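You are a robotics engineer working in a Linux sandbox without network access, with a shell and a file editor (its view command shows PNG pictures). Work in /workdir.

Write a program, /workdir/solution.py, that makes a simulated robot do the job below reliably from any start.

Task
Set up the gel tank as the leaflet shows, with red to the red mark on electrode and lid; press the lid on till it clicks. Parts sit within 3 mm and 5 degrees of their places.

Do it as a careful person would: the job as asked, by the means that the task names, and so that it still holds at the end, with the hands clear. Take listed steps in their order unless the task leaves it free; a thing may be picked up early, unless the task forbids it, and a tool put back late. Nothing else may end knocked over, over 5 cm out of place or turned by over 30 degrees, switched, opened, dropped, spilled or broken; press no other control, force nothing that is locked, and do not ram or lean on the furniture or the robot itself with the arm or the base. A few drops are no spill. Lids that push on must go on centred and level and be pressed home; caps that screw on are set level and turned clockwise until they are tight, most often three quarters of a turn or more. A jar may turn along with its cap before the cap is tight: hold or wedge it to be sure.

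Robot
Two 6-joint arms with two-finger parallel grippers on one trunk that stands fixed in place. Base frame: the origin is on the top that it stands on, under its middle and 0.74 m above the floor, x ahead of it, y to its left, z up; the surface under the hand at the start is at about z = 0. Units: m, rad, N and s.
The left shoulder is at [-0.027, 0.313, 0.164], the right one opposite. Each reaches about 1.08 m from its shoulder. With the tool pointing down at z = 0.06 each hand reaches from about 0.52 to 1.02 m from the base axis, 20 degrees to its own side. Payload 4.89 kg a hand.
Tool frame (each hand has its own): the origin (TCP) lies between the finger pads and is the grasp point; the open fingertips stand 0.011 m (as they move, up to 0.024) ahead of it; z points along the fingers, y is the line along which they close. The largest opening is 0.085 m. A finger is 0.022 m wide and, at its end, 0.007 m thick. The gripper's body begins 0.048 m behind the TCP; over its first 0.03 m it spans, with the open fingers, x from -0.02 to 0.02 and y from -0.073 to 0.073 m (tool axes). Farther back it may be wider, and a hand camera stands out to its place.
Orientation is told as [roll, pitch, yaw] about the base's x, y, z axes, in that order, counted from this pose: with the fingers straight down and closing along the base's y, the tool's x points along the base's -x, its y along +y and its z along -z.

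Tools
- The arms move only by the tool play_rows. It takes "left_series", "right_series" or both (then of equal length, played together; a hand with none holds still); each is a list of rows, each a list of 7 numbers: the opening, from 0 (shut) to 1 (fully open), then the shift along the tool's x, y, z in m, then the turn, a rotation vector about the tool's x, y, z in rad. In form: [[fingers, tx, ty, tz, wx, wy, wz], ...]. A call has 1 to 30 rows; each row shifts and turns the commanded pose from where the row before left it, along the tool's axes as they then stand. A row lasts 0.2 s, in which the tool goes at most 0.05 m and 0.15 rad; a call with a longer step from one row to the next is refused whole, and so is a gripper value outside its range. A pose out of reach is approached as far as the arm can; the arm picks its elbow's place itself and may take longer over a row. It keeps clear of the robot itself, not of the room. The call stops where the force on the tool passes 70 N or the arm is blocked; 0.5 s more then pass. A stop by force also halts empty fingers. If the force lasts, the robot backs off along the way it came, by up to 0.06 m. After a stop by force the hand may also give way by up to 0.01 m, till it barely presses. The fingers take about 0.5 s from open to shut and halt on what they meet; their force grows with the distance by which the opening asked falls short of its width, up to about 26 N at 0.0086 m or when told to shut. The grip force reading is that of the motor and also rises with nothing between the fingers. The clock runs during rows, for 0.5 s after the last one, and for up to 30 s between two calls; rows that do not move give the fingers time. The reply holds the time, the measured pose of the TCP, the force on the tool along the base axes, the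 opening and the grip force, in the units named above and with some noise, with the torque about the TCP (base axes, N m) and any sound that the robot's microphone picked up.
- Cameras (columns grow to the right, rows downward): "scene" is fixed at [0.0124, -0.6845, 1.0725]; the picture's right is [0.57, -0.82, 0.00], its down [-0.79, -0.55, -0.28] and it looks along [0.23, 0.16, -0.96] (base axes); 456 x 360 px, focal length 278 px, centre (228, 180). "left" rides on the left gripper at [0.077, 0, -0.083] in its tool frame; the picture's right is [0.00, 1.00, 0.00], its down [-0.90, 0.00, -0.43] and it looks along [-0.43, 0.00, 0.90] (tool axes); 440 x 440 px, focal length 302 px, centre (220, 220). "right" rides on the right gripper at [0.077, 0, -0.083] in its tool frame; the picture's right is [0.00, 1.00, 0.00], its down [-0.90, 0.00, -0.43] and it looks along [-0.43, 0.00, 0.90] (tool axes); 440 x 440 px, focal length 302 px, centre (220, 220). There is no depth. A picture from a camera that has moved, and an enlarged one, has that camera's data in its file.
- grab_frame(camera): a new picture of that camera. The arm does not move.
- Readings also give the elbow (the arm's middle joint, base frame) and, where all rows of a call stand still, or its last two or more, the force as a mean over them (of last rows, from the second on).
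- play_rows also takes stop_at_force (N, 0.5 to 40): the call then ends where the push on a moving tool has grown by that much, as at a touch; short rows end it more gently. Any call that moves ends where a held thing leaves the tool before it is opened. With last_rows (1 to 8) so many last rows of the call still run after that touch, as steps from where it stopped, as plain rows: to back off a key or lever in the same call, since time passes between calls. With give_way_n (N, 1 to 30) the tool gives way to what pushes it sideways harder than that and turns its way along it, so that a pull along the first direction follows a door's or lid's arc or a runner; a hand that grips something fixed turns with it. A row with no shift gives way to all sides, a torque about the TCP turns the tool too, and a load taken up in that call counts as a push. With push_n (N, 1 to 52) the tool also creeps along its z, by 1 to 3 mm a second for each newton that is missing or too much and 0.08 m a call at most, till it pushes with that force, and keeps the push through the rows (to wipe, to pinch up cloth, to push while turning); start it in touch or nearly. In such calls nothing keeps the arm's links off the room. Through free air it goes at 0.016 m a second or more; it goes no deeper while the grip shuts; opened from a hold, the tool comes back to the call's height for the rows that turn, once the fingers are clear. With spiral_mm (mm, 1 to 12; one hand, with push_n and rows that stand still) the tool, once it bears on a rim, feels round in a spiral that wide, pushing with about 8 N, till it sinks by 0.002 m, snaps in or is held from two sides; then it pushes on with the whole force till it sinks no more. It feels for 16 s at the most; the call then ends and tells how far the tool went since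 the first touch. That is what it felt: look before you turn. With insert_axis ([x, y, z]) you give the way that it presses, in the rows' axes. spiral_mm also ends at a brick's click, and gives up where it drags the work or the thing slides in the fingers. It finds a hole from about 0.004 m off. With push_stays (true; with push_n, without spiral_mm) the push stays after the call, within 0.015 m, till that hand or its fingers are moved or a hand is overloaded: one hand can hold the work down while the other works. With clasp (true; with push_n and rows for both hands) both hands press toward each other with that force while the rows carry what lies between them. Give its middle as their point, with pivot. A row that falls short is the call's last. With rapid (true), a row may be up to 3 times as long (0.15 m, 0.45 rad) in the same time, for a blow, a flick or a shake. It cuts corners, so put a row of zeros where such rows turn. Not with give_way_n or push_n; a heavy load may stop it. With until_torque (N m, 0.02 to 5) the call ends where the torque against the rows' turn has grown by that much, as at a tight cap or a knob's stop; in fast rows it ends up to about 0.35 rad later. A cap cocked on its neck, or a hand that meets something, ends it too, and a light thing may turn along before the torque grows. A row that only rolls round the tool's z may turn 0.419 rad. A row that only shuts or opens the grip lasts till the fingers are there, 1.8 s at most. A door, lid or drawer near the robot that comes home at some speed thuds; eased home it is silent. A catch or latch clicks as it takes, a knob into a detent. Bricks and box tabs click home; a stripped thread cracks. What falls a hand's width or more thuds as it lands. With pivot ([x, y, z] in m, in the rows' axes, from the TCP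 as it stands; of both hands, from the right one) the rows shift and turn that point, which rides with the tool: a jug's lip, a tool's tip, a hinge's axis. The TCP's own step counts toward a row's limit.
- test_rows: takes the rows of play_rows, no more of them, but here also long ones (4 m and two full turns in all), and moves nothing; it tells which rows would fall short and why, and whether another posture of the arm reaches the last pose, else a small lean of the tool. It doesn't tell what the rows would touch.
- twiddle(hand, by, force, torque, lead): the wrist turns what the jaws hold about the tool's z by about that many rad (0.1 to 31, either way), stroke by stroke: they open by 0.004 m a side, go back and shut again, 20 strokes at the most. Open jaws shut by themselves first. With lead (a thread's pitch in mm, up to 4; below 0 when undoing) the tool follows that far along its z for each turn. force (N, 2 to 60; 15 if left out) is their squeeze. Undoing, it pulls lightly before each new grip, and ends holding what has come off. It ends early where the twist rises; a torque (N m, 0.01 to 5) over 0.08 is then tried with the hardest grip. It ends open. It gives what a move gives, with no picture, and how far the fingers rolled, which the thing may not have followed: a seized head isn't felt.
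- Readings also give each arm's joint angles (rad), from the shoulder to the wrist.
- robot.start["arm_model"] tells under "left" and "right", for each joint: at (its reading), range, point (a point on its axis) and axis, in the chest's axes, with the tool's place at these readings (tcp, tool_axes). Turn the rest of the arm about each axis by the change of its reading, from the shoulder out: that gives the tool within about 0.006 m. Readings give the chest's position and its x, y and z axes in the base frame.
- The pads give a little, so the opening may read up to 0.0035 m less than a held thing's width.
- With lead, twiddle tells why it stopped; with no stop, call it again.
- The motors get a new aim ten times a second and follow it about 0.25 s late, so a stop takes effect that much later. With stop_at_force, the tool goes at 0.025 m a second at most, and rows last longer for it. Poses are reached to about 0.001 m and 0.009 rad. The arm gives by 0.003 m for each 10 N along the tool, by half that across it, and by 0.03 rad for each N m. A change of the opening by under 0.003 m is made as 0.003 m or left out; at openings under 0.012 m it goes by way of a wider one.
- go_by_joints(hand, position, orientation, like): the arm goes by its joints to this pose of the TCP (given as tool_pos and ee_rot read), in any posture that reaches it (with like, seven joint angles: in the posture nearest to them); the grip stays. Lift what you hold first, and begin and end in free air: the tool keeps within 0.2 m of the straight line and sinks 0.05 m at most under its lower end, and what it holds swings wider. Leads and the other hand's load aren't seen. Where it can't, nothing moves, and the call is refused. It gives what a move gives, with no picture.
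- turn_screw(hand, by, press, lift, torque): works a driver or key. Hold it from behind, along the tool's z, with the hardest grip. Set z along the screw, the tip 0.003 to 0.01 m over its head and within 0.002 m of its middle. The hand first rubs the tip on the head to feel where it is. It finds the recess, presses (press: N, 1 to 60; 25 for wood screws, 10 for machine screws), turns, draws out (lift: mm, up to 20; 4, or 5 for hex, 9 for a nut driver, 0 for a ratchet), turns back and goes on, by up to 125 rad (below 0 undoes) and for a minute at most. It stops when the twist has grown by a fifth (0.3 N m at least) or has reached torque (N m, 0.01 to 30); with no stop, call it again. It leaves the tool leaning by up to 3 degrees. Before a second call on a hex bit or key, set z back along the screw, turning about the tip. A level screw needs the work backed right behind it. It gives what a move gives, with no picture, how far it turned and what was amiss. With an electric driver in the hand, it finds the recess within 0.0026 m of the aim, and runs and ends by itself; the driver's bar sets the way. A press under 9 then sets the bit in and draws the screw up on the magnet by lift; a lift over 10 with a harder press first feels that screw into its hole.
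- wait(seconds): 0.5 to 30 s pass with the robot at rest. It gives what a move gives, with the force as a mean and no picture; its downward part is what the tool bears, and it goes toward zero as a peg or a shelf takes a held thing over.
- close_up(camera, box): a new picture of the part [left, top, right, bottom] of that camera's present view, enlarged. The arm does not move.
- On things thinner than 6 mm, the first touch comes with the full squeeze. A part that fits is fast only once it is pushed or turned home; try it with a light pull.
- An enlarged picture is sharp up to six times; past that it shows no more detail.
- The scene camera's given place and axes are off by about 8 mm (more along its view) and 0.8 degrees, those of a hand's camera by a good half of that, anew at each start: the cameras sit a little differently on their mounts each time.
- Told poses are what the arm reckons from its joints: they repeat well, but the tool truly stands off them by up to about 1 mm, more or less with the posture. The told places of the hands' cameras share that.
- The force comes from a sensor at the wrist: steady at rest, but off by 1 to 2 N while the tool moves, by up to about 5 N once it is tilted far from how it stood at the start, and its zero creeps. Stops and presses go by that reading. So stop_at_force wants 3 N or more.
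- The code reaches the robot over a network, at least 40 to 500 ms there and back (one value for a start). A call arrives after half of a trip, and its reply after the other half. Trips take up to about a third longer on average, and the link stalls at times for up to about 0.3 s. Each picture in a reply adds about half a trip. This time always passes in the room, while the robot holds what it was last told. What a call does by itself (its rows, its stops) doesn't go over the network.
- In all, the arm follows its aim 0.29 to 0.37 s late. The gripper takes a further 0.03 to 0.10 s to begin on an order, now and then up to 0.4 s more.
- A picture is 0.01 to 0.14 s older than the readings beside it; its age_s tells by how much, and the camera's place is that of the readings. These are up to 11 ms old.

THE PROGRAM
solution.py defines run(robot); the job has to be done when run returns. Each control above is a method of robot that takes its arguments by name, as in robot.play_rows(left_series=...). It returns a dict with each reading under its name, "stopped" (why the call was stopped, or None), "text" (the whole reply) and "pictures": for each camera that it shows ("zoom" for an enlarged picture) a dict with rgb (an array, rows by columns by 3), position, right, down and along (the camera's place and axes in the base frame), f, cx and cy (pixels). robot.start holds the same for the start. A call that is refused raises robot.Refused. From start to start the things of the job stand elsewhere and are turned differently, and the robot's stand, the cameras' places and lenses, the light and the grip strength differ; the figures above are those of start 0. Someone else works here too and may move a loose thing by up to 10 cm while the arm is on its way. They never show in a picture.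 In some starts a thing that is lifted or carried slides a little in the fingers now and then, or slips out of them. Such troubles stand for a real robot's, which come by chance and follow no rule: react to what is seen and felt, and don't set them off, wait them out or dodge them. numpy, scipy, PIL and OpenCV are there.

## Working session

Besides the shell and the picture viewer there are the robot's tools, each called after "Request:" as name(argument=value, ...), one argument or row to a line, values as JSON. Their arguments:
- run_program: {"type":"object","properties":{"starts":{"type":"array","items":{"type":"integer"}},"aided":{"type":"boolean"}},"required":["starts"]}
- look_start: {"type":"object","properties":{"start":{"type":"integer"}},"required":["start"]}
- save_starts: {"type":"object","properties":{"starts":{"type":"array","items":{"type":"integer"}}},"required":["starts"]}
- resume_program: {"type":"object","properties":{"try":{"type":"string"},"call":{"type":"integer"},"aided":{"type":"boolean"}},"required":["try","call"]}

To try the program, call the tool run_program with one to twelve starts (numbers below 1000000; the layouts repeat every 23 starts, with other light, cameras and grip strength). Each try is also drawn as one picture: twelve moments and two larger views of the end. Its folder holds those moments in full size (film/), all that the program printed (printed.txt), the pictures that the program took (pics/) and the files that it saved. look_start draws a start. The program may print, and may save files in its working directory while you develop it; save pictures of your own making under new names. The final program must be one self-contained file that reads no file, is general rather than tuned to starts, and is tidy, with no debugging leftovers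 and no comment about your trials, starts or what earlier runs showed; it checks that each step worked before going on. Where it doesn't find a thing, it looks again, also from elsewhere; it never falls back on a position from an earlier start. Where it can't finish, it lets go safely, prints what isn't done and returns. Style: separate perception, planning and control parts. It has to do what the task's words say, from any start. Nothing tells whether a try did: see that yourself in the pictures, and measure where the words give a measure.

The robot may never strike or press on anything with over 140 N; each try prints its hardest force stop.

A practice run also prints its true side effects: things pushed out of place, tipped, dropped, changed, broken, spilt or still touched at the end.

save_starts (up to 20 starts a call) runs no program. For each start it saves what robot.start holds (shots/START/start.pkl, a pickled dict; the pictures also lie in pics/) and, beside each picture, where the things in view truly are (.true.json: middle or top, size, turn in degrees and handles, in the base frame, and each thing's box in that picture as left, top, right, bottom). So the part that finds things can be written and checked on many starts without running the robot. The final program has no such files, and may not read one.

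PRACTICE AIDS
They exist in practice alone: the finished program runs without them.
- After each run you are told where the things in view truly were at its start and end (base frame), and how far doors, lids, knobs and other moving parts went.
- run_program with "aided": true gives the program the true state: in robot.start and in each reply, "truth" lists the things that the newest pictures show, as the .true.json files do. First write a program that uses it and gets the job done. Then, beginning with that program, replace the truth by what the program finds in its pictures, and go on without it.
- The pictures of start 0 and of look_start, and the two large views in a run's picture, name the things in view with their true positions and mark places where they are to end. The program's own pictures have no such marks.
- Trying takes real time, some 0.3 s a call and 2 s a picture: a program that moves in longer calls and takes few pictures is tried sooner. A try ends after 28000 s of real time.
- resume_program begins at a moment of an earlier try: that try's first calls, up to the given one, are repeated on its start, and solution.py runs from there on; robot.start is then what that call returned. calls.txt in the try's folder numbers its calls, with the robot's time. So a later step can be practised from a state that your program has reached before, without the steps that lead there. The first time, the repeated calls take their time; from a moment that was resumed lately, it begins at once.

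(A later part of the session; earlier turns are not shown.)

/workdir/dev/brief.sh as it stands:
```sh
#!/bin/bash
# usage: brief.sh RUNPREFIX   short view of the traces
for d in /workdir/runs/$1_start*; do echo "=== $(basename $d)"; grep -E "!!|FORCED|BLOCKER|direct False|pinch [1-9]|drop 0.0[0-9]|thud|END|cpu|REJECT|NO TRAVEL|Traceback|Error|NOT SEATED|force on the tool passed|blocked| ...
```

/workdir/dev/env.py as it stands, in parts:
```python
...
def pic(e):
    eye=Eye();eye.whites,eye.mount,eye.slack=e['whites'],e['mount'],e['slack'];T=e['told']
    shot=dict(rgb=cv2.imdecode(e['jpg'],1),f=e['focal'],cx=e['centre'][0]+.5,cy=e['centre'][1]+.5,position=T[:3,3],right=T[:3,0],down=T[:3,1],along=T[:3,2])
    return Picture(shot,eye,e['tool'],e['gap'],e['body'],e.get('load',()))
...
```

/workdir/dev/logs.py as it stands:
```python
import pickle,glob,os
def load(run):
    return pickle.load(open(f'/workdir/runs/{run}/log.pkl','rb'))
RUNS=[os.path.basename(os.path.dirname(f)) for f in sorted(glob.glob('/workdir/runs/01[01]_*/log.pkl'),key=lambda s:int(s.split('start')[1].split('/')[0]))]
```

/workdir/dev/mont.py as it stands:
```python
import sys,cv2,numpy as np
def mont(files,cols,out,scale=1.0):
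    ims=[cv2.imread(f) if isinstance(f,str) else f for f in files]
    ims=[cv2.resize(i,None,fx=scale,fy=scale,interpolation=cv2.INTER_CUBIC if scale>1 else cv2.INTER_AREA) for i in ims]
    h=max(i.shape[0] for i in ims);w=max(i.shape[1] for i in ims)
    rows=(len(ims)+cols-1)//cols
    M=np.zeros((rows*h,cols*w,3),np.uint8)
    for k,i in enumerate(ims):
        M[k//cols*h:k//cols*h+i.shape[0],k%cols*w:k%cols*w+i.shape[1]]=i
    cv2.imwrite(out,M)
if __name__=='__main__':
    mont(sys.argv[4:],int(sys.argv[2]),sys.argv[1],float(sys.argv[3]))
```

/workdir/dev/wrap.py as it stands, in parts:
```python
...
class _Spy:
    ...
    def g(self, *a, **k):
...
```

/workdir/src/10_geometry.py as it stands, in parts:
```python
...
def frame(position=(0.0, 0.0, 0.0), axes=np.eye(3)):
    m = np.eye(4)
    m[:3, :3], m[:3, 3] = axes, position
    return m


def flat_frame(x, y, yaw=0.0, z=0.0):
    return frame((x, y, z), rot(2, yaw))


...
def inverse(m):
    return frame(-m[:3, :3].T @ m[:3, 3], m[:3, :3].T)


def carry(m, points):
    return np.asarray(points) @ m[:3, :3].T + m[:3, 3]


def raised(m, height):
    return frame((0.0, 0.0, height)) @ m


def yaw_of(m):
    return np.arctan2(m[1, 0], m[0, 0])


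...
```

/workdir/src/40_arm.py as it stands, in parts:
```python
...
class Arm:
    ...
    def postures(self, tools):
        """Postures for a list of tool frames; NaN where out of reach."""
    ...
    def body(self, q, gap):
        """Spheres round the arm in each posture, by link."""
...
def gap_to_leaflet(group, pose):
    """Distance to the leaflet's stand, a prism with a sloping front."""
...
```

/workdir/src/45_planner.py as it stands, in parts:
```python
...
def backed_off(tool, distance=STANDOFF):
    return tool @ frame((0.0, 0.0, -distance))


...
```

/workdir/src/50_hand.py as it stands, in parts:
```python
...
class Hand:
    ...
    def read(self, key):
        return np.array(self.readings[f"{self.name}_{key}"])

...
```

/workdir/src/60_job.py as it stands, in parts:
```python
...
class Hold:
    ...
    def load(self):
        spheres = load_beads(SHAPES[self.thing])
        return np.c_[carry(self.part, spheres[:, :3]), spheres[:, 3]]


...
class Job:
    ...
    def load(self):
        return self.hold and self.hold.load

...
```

```bash
cd /workdir; dev/brief.sh 018 140 | grep -v "^ *[0-9.]* END" | cut -c1-170 | head -190
```

```text
=== 018_start112
 342.9   FORCED DROP green comb 8 of 17 [839.3 412.  186.5]
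 345.3     #181 play_rows   thud F [ 1.1  0.2 -0.5] gap 0.0202
 348.6   !! Setback the green comb slipped out of the fingers
 364.1  NOT SEATED green comb [167.3  -3.6 -46.4]
 374.4   = direct False pinch 1 merit 0.031 drop 0.0 tilt 14/0 tip [-1.5  0.  28. ]
 428.6  NOT SEATED green comb [ -28.4 -116.6  -51.9]
 428.6   = direct True pinch 1 merit -0.006 drop 0.008 tilt 52/38 tip [ 7.2  0.  33.3]
 487.0   FORCED WRONG TANK
 493.9   REJECT tank 0.01/94 moved 0.0mm 0.0deg err [-76.3  20.8  -0.4] yaw 50.0/40.0 tilt 0.0/0
 498.6    REJECT tank 0.05/289 moved 1.9mm 0.1deg err [-77.8  21.9  -0.4] yaw 49.9/40.0 tilt 0.0/0
 548.1     !! Stuck the tank was not found again
 565.6 cpu 88 calls 286 pics 77
=== 018_start113
 152.9   FORCED DROP carrier 3 of 12 [426.4 154.3 140.3]
 154.2     #79 play_rows   thud F [ 0.4 -0.1  0.1] gap 0.0712
 157.3   !! Setback the carrier slipped out of the fingers
 165.2  NOT SEATED carrier [ -6.4 170.1 -26. ]
 169.8   REJECT carrier 0.14/349 moved 2.9mm 0.3deg err [27.8 41.2  0. ] yaw 62.1/62.0 tilt 0.0/0
 169.8   !! Setback the carrier is not where it was
 178.3  NOT SEATED carrier [-11.2 220.7 -26. ]
 428.6 cpu 60 calls 250 pics 62
=== 018_start114
 186.8   FORCED DROP carrier 5 of 11 [501.  231.9 204.9]
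 188.8     #80 play_rows   thud F [-0.3  0.2  0.6] gap 0.0711
 192.8   !! Setback the carrier slipped out of the fingers
 203.1  NOT SEATED carrier [-157.2   93.1  -26.2]
 208.6   REJECT carrier 0.46/349 moved 2.6mm 0.2deg err [ 2.9  1.7 -4.8] yaw 61.4/62.0 tilt 0.0/6
 208.6   !! Setback the carrier is not where it was
 216.1   REJECT carrier 0.54/699 moved 1.1mm 1.3deg err [ 0.8  0.7 -4.9] yaw 62.9/62.0 tilt 0.0/6
 228.4  NOT SEATED carrier [-155.6   93.2  -21.4]
 596.5 cpu 59 calls 289 pics 74
=== 018_start115
 340.8   FORCED DROP yellow comb 2 of 11 [ 163.1 -728.3  152.3]
 345.5   !! Setback the yellow comb slipped out of the fingers
 361.2  NOT SEATED yellow comb [-119.6   71.9  -45.9]
 377.6   = direct False pinch 1 merit 0.027 drop 0.0 tilt 12/0 tip [ 0.5  0.  48.2]
 431.4  NOT SEATED yellow comb [  7.2 253.8 -52.1]
 431.4   = direct True pinch 1 merit -0.007 drop 0.008 tilt 52/38 tip [-7.2  0.  35.3]
 562.2 cpu 79 calls 266 pics 64
=== 018_start116
 130.0   !! Setback the black electrode slipped out of the fingers
 146.3  NOT SEATED black electrode [-20.3 119.6 -43.2]
 146.3   = direct True pinch 1 merit -0.008 drop 0.0 tilt 45/45 tip [ 4.8  0.  39.7]
 170.7   !! Setback the black electrode slipped out of the fingers
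 187.4  NOT SEATED black electrode [-21.7 116.3 -43.5]
 187.4   = direct True pinch 1 merit -0.009 drop 0.0 tilt 45/45 tip [-6.2  0.  39.2]
 191.9   REJECT black electrode 0.25/75 moved 0.6mm 0.6deg err [53.2  9.3  0.2] yaw -162.6/-2.0 tilt 90.0/90
 191.9   !! Setback the black electrode is not where it was
 210.2  NOT SEATED black electrode [  7.1 158.9 -43.1]
 221.4   = direct False pinch 1 merit 0.019 drop 0.0 tilt 30/60 tip [ 2.5  0.  26. ]
 278.4  NOT SEATED black electrode [-54.6 218.8 -13.1]
 482.2   FORCED DROP yellow comb 6 of 13 [686.6 373.7 164.9]
 484.3     #253 play_rows   thud F [-0.2  0.8 -1.4] gap 0.0199
 487.4   !! Setback the yellow comb slipped out of the fingers
 503.6  NOT SEATED yellow comb [  52.7 -119.1  -51.6]
 514.6   = direct False pinch 1 merit 0.032 drop 0.0 tilt 7/7 tip [-0.4  0.  23.2]
 568.7  NOT SEATED yellow comb [ -23.8 -225.9  -51.7]
 568.7   = direct True pinch 1 merit -0.011 drop 0.008 tilt 53/37 tip [ 7.2  0.  33.3]
 720.7   !! Setback the lid slipped out of the fingers
 784.7 cpu 121 calls 418 pics 108
=== 018_start117
 335.8   = direct True pinch 1 merit 0.044 drop 0.0 tilt 15/15 tip [ 0.  -4.1 50.8]
 354.7   FORCED WRONG TANK
 354.7   FORCED DROP lid 2 of 8 [ 355.8 -726.7  185.5]
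 355.8     #197 play_rows   thud F [-0.9 -1.2 -1.6] gap 0.0652
 359.1   !! Setback the lid slipped out of the fingers
 393.1   REJECT tank 0.06/125 moved 0.3mm 0.0deg err [12.9 79.5  0.1] yaw 76.8/89.0 tilt 0.0/0
 397.1    REJECT tank 0.11/207 moved 2.1mm 0.1deg err [14.6 80.1  0.1] yaw 76.7/89.0 tilt 0.0/0
 429.3      = False
 454.8      = False
 457.8     REJECT tank 0.54/506 moved 0.1mm 0.1deg err [2.1 0.3 0. ] yaw 88.8/89.0 tilt 0.0/0
 482.1      = False
 485.9     REJECT tank 0.54/708 moved 0.3mm 0.0deg err [1.9 0.3 0. ] yaw 88.9/89.0 tilt 0.0/0
 498.5     REJECT tank 0.54/708 moved 0.3mm 0.0deg err [1.9 0.3 0. ] yaw 88.9/89.0 tilt 0.0/0
 515.1     REJECT tank 0.54/825 moved 0.4mm 0.0deg err [1.8 0.4 0.1] yaw 88.8/89.0 tilt 0.0/0
 520.6     REJECT tank 0.55/838 moved 0.4mm 0.0deg err [1.8 0.4 0.1] yaw 88.8/89.0 tilt 0.0/0
 520.6     !! Stuck the tank was not found again
 539.9 cpu 76 calls 272 pics 76
=== 018_start118
 284.1   FORCED DROP yellow comb 6 of 8 [614.9 259.2 154.9]
 289.1   !! Setback the yellow comb slipped out of the fingers
 303.7  NOT SEATED yellow comb [70.3 -3.   7.5]
 314.3   !! Setback the yellow comb can't be reached
 345.1  NOT SEATED yellow comb [ 70.    2.6 -14.4]
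 345.1   = direct True pinch 1 merit 0.033 drop 0.0 tilt 14/0 tip [-5.  0. 41.]
 440.6   !! Setback the fingers missed the lid
 489.2 cpu 78 calls 268 pics 71
=== 018_start119
 395.4   FORCED DROP lid 3 of 15 [642.  481.  176.3]
 397.0     #196 play_rows   thud F [-0.3  1.2  0.1] gap 0.0292
 400.2   !! Setback the lid slipped out of the fingers
 455.4 cpu 57 calls 233 pics 56
=== 018_start120
 179.5   FORCED DROP carrier 19 of 22 [766.9 398.9 153.3]
 189.2   !! Setback the carrier slipped out of the fingers
 205.2  NOT SEATED carrier [-15.3 156.  -26.8]
 220.8   = direct False pinch 0 merit 0.048 drop 0.0 tilt 30/60 tip [-23.4   0.   17.5]
 283.4  NOT SEATED carrier [  1.2 139.7   5.7]
 405.0     #179 in row 7 (left hand): the held thing left the tool; the commanded pose is now the measured one thud F
 408.7   !! Setback the purple comb slipped out of the fingers
 426.8  NOT SEATED purple comb [ 47.9 -81.1 -47.5]
 437.0   = direct False pinch 1 merit 0.032 drop 0.0 tilt 10/0 tip [-0.5  0.  33.2]
 487.5  NOT SEATED purple comb [ 80.8 131.9 -51.5]
 487.5   = direct True pinch 1 merit 0.002 drop 0.004 tilt 53/38 tip [ 7.2  0.  35.3]
 665.4 cpu 133 calls 315 pics 78
=== 018_start126
 354.4   FORCED DROP green comb 5 of 14 [ 146.8 -794.2  160.7]
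 359.4   !! Setback the green comb slipped out of the fingers
 375.2  NOT SEATED green comb [-54.1  82.  -51.6]
 384.8   = direct False pinch 1 merit 0.024 drop 0.0 tilt 8/8 tip [ 0.1  0.  23.1]
 435.7  NOT SEATED green comb [ 78.9 125.  -51.3]
 435.7   = direct True pinch 1 merit -0.006 drop 0.004 tilt 59/30 tip [-8.   0.  34.5]
 527.9 cpu 84 calls 264 pics 64
=== 018_start128
 130.0   = direct True pinch 3 merit 0.017 drop 0.0 tilt 8/8 tip [10.9 25.5 26. ]
 164.3   FORCED DROP carrier 13 of 24 [ 384.9 -483.6  287.3]
 167.6     #82 play_rows   thud F [-0.2  0.3 -0.4] gap 0.02
 170.4   !! Setback the carrier slipped out of the fingers
 177.8  NOT SEATED carrier [ 131.  -217.   -25.5]
 360.1   = direct True pinch 1 merit 0.044 drop 0.0 tilt 22/23 tip [ 0.   6.2 53.2]
 379.1   REJECT tank 0.55/123 moved 0.1mm 0.1deg err [ 0.  -1.1 -0.6] yaw 99.1/99.0 tilt 0.0/0
 406.7 cpu 69 calls 235 pics 60
=== 018_start134
 156.4   FORCED DROP carrier 5 of 6 [591.1 223.3 111.9]
 161.1   !! Setback the carrier slipped out of the fingers
 174.1   REJECT carrier 0.25/527 moved 2.3mm 0.3deg 
 186.5  NOT SEATED carrier [ 28.2 148.4 -26.7]
 206.4   = direct False pinch 0 merit 0.047 drop 0.0 tilt 30/60 tip [12.5  0.  16.4]
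 268.6  NOT SEATED carrier [ 26.2 124.3   6.1]
 272.9   NO TRAVEL to [568.2 166.  104.2] from [458.4  89.8 123.6]
 272.9   !! Setback the way to the carrier is not free
 276.1   NO TRAVEL to [460.9 102.2 371. ] from [461.3  88.  176.7]
 290.7  NOT SEATED carrier [ 25.8 124.5   5.6]
 524.7 cpu 113 calls 281 pics 72
```

```bash
cd /workdir; export OMP_NUM_THREADS=1 OPENBLAS_NUM_THREADS=1; cat > dev/t25.py <<'E'
import pickle,glob,sys,numpy as np
for f in sorted(glob.glob('/workdir/runs/%s_start*/log.pkl'%sys.argv[1])):
    L=pickle.load(open(f,'rb'));last={}
    for i,e in enumerate(L):
        for t in e['truth']:
            if t['name'] in ('gel tank leaflet','gel tank') or not any(k in t['name'] for k in ('comb','gate','plate','carrier','lid')):
                c=np.array(t['centre'])
                if t['name'] in last and np.linalg.norm(c-last[t['name']][0])>.0035: print(f.split('/')[-2],t['name'],'pics',last[t['name']][1],i,'clock %.0f %.0f'%(L[last[t['name']][1]]['clock'],e['clock']),((c-last[t['name']][0])*1e3).round(),e['tag'])
                last[t['name']]=c,i
E
python3 dev/t25.py '01[4-8]'
```

```text
016_start1 gel tank leaflet pics 75 76 clock 617 639 [-10.  27.   0.] hover<over_tank<insert
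017_start105 gel tank pics 132 133 clock 1024 1034 [  1. -14.   0.] look<check_tank<inspect
018_start116 gel tank leaflet pics 98 99 clock 701 707 [2. 4. 0.] take<shift<<module>
```

```bash
cd /workdir; export OMP_NUM_THREADS=1 OPENBLAS_NUM_THREADS=1; awk '$1>=610 && $1<=642' runs/016_start1/trace.txt | cut -c1-170; awk '$1>=698 && $1<=790' runs/018_start116/trace.txt | cut -c1-170; cat > dev/t24.py <<'E'
UPTO=60;exec(open('/workdir/dev/env.py').read())
for run,idx in (('016_start1',range(73,79)),('018_start116',range(96,108))):
  L=load(run);arm=ARMS['left']
  for i in idx:
    if i>=len(L): continue
    e=L[i];lf=e['places']['leaflet'];q=arm.postures(e['tool'])[0];b=arm.body(q,e['gap'])
    T=[(t['centre'],t['yaw']) for t in e['truth'] if 'leaf' in t['name']]
    print(run,i,e['tag'][:12],q,{k:round(float(gap_to_leaflet(v,lf)[0])*1e3) for k,v in b.items()},T,carry(lf,(0,.0965,.133))*1e3,np.degrees(yaw_of(lf)).round(1))
E
python3 dev/t24.py
```

```text
 610.7   pic 74 look
 610.7   accept tank 0.78/265 moved 0.4mm 0.0deg err [ 1.1 -0.   0.6] yaw 132.8/133.0 tilt 0.0/0
 610.7  accept red electrode 0.84/142 moved 1.1mm 0.6deg err [ 0.   1.1 -0.2] yaw 132.6/133.0 tilt 0.7/0
 610.7  sits red electrode [ 0.5  0.2 -0.3]
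 610.7  accept black electrode 0.73/130 moved 1.8mm 0.6deg err [ 1.5  0.1 -0.8] yaw 132.6/133.0 tilt 0.5/0
 610.7  sits black electrode [-0.6 -0.7 -0.9]
 610.7  accept carrier 0.89/387 moved 1.1mm 0.1deg err [0.3 0.3 0.8] yaw 132.9/133.0 tilt 0.3/0
 610.7  sits carrier [ 0.1 -0.4  0.2]
 610.7  accept first gate 0.92/124 moved 1.0mm 0.3deg err [0.8 0.1 0.5] yaw 132.7/133.0 tilt 0.6/0
 610.7  sits first gate [-0.4 -0.5 -0.1]
 610.7  accept second gate 0.94/112 moved 1.6mm 0.3deg err [ 0.7  0.1 -0.1] yaw 132.6/133.0 tilt 0.3/0
 610.7  sits second gate [-0.4 -0.7 -0.7]
 610.7  accept purple comb 0.82/140 moved 0.8mm 0.2deg err [ 0.5 -0.1 -0.1] yaw 132.9/133.0 tilt 0.9/0
 610.7  sits purple comb [-0.1 -0.6 -0.7]
 610.7  accept yellow comb 0.85/124 moved 0.6mm 0.3deg err [ 0.4  0.2 -0.1] yaw -47.2/-47.0 tilt 0.4/0
 610.7  sits yellow comb [-0.1 -0.3 -0.7]
 610.7  accept green comb 0.86/139 moved 0.7mm 0.9deg err [ 0.4 -0.1  0.1] yaw -47.3/-47.0 tilt 0.8/0
 610.7  sits green comb [ 0.1 -0.6 -0.5]
 610.7 > install lid #284
 610.7  > plan lid #284
 610.7   = direct True pinch 1 merit 0.022 drop 0.0 tilt 8/7 tip [ 0.   5.6 50.5]
 610.7  > take lid #284
 617.0   pic 75 take
 617.0   accept lid 0.91/202 moved 0.5mm 0.0deg err [ 1.2 -0.7  0.3] yaw 0.9/1.0 tilt 0.0/0
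 629.4  > insert #292
 638.6   pic 76 hover
 638.6   in hand lid 0.83/103 shift [-0.4 -0.6  0.2] [-0.4 -0.1  0.1] err [0.6 0.  0.1] yaw 132.9/133.0 tilt 0.3/0
 640.7   accept tank 0.87/69 moved 0.2mm 0.0deg err [ 0.9 -0.1  0.6] yaw 132.7/133.0 tilt 0.0/0
 640.7   > lower #296
 698.6   pic 97 look
 701.4   pic 98 look
 701.4   accept tank 0.83/287 moved 0.4mm 0.0deg err [2.1 2.  0.6] yaw 132.4/133.0 tilt 0.0/0
 701.4  accept red electrode 0.82/139 moved 1.6mm 0.2deg err [ 1.1  2.1 -0.1] yaw 132.3/133.0 tilt 0.4/0
 701.4  sits red electrode [ 0.5  0.9 -0.2]
 701.4  accept black electrode 0.83/149 moved 0.7mm 1.0deg err [1.2 0.4 0.2] yaw -48.6/-48.0 tilt 0.8/0
 701.4  sits black electrode [-0.1  0.1  0.1]
 701.4  accept carrier 0.87/386 moved 1.6mm 0.3deg err [1.2 1.8 0.2] yaw 132.5/133.0 tilt 0.4/0
 701.4  sits carrier [-0.2  0.  -0.4]
 701.4  accept first gate 0.85/143 moved 0.8mm 1.1deg err [2.1 1.3 0.5] yaw 132.1/132.0 tilt 1.0/0
 701.4  sits first gate [-0.5  0.9 -0. ]
 701.4  accept second gate 0.89/122 moved 0.9mm 0.8deg err [0.9 1.  0.7] yaw 132.5/133.0 tilt 0.5/0
 701.4  sits second gate [0.1 1.  0.1]
 701.4  accept purple comb 0.77/127 moved 1.1mm 0.6deg err [0.7 1.4 0.3] yaw -48.2/-47.0 tilt 0.6/0
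 701.4  sits purple comb [ 0.2  0.6 -0.2]
 701.4  accept yellow comb 0.86/126 moved 0.9mm 0.2deg err [0.9 1.3 0.4] yaw -47.9/-47.0 tilt 0.7/0
 701.4  sits yellow comb [-0.4  0.6 -0.2]
 701.4  accept green comb 0.84/144 moved 1.1mm 1.4deg err [ 1.3  1.8 -0.2] yaw -48.4/-48.0 tilt 1.3/0
 701.4  sits green comb [ 0.1  0.8 -0.8]
 701.4 > shift lid #371
 701.4  > plan lid #371
 701.4   = direct True pinch 0 merit 0.039 drop 0.0 tilt 8/8 tip [-0.8  0.  49.2]
 701.4  > take lid #371
 707.4   pic 99 take
 707.4   accept lid 0.87/137 moved 1.4mm 0.1deg err [1.5 1.6 0.5] yaw 0.5/1.0 tilt 0.0/0
 717.5  > insert #379
 717.5     #380 play_rows STOP stopped in row 4 (left hand): the held thing left the tool; the commanded pose is now the measured one  F [-0.2  0.5 -0.6] gap 0.0
 720.7   !! Setback the lid slipped out of the fingers
 720.7  > put_back #381
 720.7  > search_for lid #381
 723.1   pic 100 look
 728.6   pic 101 look
 728.6   accept lid 0.90/420 moved 83.6mm 23.7deg err [2.3 2.2 0.4] yaw 23.7/24.0 tilt 0.0/0
 728.6   > check_closely lid #385
 733.8    pic 102 look
 733.8    accept lid 0.90/207 moved 0.5mm 0.0deg err [2.  2.1 0. ] yaw 23.7/24.0 tilt 0.0/0
 733.8    = True
 733.8 > shift lid #387
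 733.8  > plan lid #387
 733.8   = direct True pinch 0 merit 0.035 drop 0.0 tilt 7/8 tip [-5.7  0.  49.9]
 733.8  > take lid #387
 737.2   pic 103 take
 737.2   accept lid 0.86/139 moved 1.4mm 0.0deg err [0.7 1.7 0.4] yaw 23.7/24.0 tilt 0.0/0
 747.5  > insert #395
 752.0   pic 104 hover
 752.0   in hand lid 0.81/93 shift [-1.2 -1.4  0.7] [ 0.1  0.4 -0.3] err [1.1 0.7 0.8] yaw 132.1/132.0 tilt 0.3/0
 753.6   accept tank 0.75/164 moved 0.2mm 0.1deg err [2.1 1.8 0.4] yaw 132.3/133.0 tilt 0.0/0
 753.6   > lower #398
 755.8      #401 play_rows STOP stopped in row 18 (left hand): the force on the tool changed by as much as was asked; the commanded pose now l  F [0.1 1.  0.7] gap 0.0141
 760.1    = height 1.4
 760.1   > press #401
 766.5      #408 play_rows   snap F [-6.6  0.  20.5] gap 0.0141
 771.9 > inspect #411
 771.9  > check_tank #411
 773.9   pic 105 look
 782.5   pic 106 look
 782.5  accept lid 0.83/339 moved 0.6mm 0.7deg err [1.9 2.  0.6] yaw 132.3/133.0 tilt 0.7/0
 782.5  sits lid [ 0.2 -0.1  0.2]
 782.5 > withdraw #416
 782.5  > put_back #416
 784.7  pic 107 look
 784.7 END [('tank', [0.0, 0.0, 24.0], 0.0, 0), ('carrier', [-1.0, -1.0, 44.0], 0.0, 0), ('black electrode', [-98.0, -1.0, 48.0], -1.0, 0), ('red electrode', [98.0, -1.0,
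 784.7 cpu 121 calls 418 pics 108
016_start1 73 look<check_t [-0.21  0.27  1.47  1.51  1.18  1.01] {'foot': 2, 'shoulder': 34, 'upper': 69, 'fore': 246, 'wrist': 249, 'hand': 285} [([0.359, 0.51, 0.133], 41.0)] [357.37 509.82 133.31] 41.0
016_start1 74 look<check_t [0.21 0.55 1.31 1.57 1.78 1.55] {'foot': 2, 'shoulder': 52, 'upper': 97, 'fore': 246, 'wrist': 380, 'hand': 326} [([0.359, 0.51, 0.133], 41.0)] [357.37 509.82 133.31] 41.0
016_start1 75 take<install [-0.6   0.45  1.64  2.16  1.68  0.99] {'foot': 2, 'shoulder': 5, 'upper': 13, 'fore': 60, 'wrist': 52, 'hand': 75} [([0.359, 0.51, 0.133], 41.0)] [357.37 509.82 133.31] 41.0
016_start1 76 hover<over_t [-0.03  0.3   1.66  1.86  1.48 -2.43] {'foot': 2, 'shoulder': 42, 'upper': 87, 'fore': 223, 'wrist': 237, 'hand': 266} [([0.349, 0.537, 0.133], 48.0)] [357.37 509.82 133.31] 41.0
016_start1 77 look<check_t [ 0.25  0.24  1.58  1.84  2.02 -1.63] {'foot': 2, 'shoulder': 53, 'upper': 115, 'fore': 262, 'wrist': 343, 'hand': 326} [([0.349, 0.537, 0.133], 48.0)] [357.37 509.82 133.31] 41.0
016_start1 78 look<check_t [-0.25  0.3   1.49  1.68  1.41 -2.13] {'foot': 2, 'shoulder': 32, 'upper': 63, 'fore': 230, 'wrist': 225, 'hand': 237} [([0.349, 0.537, 0.133], 48.0)] [357.37 509.82 133.31] 41.0
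018_start116 96 shift<advanc [0.05 0.36 1.72 2.09 1.58 0.78] {'foot': 6, 'shoulder': 50, 'upper': 96, 'fore': 215, 'wrist': 239, 'hand': 285} [([0.359, 0.51, 0.133], 41.0)] [360.05 514.29 133.29] 40.6
018_start116 97 look<check_t [-0.04  0.54  1.02  1.13  1.5   0.16] {'foot': 6, 'shoulder': 47, 'upper': 77, 'fore': 240, 'wrist': 362, 'hand': 324} [([0.359, 0.51, 0.133], 41.0)] [360.05 514.29 133.29] 40.6
018_start116 98 look<check_t [-0.2   0.    2.18  2.38  1.27  0.01] {'foot': 6, 'shoulder': 40, 'upper': 88, 'fore': 103, 'wrist': 87, 'hand': 179} [([0.359, 0.51, 0.133], 41.0)] [360.05 514.29 133.29] 40.6
018_start116 99 take<shift<< [-0.61  0.55  1.42  1.86  1.65 -0.6 ] {'foot': 6, 'shoulder': 9, 'upper': 12, 'fore': 89, 'wrist': 93, 'hand': 75} [([0.361, 0.514, 0.133], 41.0)] [360.05 514.29 133.29] 40.6
018_start116 100 look<search_ [-0.27  0.41  1.03  1.2   1.84  0.15] {'foot': 6, 'shoulder': 36, 'upper': 60, 'fore': 253, 'wrist': 333, 'hand': 224} [([0.362, 0.516, 0.133], 40.0)] [360.05 514.29 133.29] 40.6
018_start116 101 look<search_ [-0.33  0.63  1.03  1.55  1.73  2.2 ] {'foot': 6, 'shoulder': 34, 'upper': 39, 'fore': 202, 'wrist': 238, 'hand': 236} [([0.362, 0.516, 0.133], 40.0)] [360.05 514.29 133.29] 40.6
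018_start116 102 look<check_c [-0.42  0.44  1.09  1.34  1.87  0.02] {'foot': 6, 'shoulder': 29, 'upper': 41, 'fore': 242, 'wrist': 272, 'hand': 163} [([0.362, 0.516, 0.133], 40.0)] [360.05 514.29 133.29] 40.6
018_start116 103 take<shift<< [-0.64  0.57  1.39  1.84  1.59 -0.22] {'foot': 6, 'shoulder': 5, 'upper': 7, 'fore': 97, 'wrist': 100, 'hand': 78} [([0.363, 0.517, 0.133], 40.0)] [360.05 514.29 133.29] 40.6
018_start116 104 hover<over_t [-0.03  0.23  1.79  2.1   1.47  2.28] {'foot': 6, 'shoulder': 47, 'upper': 96, 'fore': 206, 'wrist': 208, 'hand': 293} [([0.364, 0.519, 0.133], 40.0)] [360.05 514.29 133.29] 40.6
018_start116 105 look<check_t [-0.06  0.21  1.83  2.16  1.41  2.27] {'foot': 6, 'shoulder': 46, 'upper': 95, 'fore': 197, 'wrist': 194, 'hand': 301} [([0.364, 0.519, 0.133], 40.0)] [360.05 514.29 133.29] 40.6
018_start116 106 look<check_t [-0.14  0.07  2.08  2.42  1.45 -2.  ] {'foot': 6, 'shoulder': 42, 'upper': 92, 'fore': 130, 'wrist': 116, 'hand': 195} [([0.364, 0.519, 0.133], 40.0)] [360.05 514.29 133.29] 40.6
018_start116 107 look<withdra [ 0.06  0.23  1.66  1.95  1.77 -1.81] {'foot': 6, 'shoulder': 51, 'upper': 105, 'fore': 242, 'wrist': 271, 'hand': 278} [([0.364, 0.519, 0.133], 40.0)] [360.05 514.29 133.29] 40.6
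```

```bash
cd /workdir; export OMP_NUM_THREADS=1 OPENBLAS_NUM_THREADS=1; cat > dev/t24.py <<'E'
UPTO=60;exec(open('/workdir/dev/env.py').read())
for run,i in (('016_start1',75),('018_start116',99),('018_start116',103)):
    L=load(run);arm=ARMS['left'];e=L[i]
    lf=flat_frame(.359,.51,np.radians(41))@frame((0,-.0965,0))
    for name,tool in (('hover',e['tool']),('grasp',backed_off(e['tool'],-.05)),('lift',raised(backed_off(e['tool'],-.05),.05))):
        q=arm.postures(tool)[0];b=arm.body(q,e['gap'])
        out=[]
        for k in ('shoulder','upper','fore'):
            c,r=b[k];g=gap_to_leaflet((c[0][:,None],r[:,None]),lf);j=g.argmin();out.append((k,int(j),round(g[j]*1e3),(carry(inverse(lf),c[0,j])*1e3).round().tolist()))
        print(run,i,name,q[:3],out)
L=load('018_start116');ims=[]
for i in (0,1,2,3,4,100,101,102):
    p=pic(L[i]);ims.append(cv2.resize(p.rgb[...,::-1],(440,440)))
mont(ims,4,'/workdir/dev/m.png')
E
python3 dev/t24.py
```

```text
016_start1 75 hover [-0.6   0.45  1.64] [('shoulder', 4, 6, [-299.0, 96.0, 164.0]), ('upper', 1, 14, [-267.0, 84.0, 234.0]), ('fore', 10, 61, [213.0, 161.0, 368.0])]
016_start1 75 grasp [-0.61  0.52  1.68] [('shoulder', 4, 5, [-298.0, 95.0, 164.0]), ('upper', 1, 9, [-261.0, 83.0, 231.0]), ('fore', 10, 15, [218.0, 165.0, 320.0])]
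016_start1 75 lift [-0.61  0.45  1.63] [('shoulder', 4, 5, [-298.0, 95.0, 164.0]), ('upper', 1, 13, [-265.0, 84.0, 234.0]), ('fore', 10, 61, [216.0, 165.0, 368.0])]
018_start116 99 hover [-0.61  0.55  1.42] [('shoulder', 4, 5, [-298.0, 95.0, 164.0]), ('upper', 1, 7, [-259.0, 83.0, 230.0]), ('fore', 10, 91, [270.0, 159.0, 384.0])]
018_start116 99 grasp [-0.62  0.59  1.5 ] [('shoulder', 4, 5, [-298.0, 95.0, 164.0]), ('upper', 1, 4, [-255.0, 83.0, 228.0]), ('fore', 10, 50, [266.0, 163.0, 337.0])]
018_start116 99 lift [-0.62  0.54  1.44] [('shoulder', 4, 5, [-298.0, 95.0, 164.0]), ('upper', 1, 7, [-259.0, 83.0, 231.0]), ('fore', 10, 90, [265.0, 163.0, 385.0])]
018_start116 103 hover [-0.64  0.57  1.39] [('shoulder', 4, 1, [-294.0, 95.0, 164.0]), ('upper', 1, 2, [-253.0, 84.0, 229.0]), ('fore', 9, 99, [249.0, 178.0, 398.0])]
018_start116 103 grasp [-0.64  0.6   1.47] [('shoulder', 4, 1, [-294.0, 95.0, 164.0]), ('upper', 1, 0, [-251.0, 84.0, 228.0]), ('fore', 9, 58, [246.0, 179.0, 355.0])]
018_start116 103 lift [-0.64  0.55  1.41] [('shoulder', 4, 1, [-294.0, 95.0, 164.0]), ('upper', 1, 3, [-254.0, 84.0, 230.0]), ('fore', 10, 97, [273.0, 177.0, 387.0])]
```

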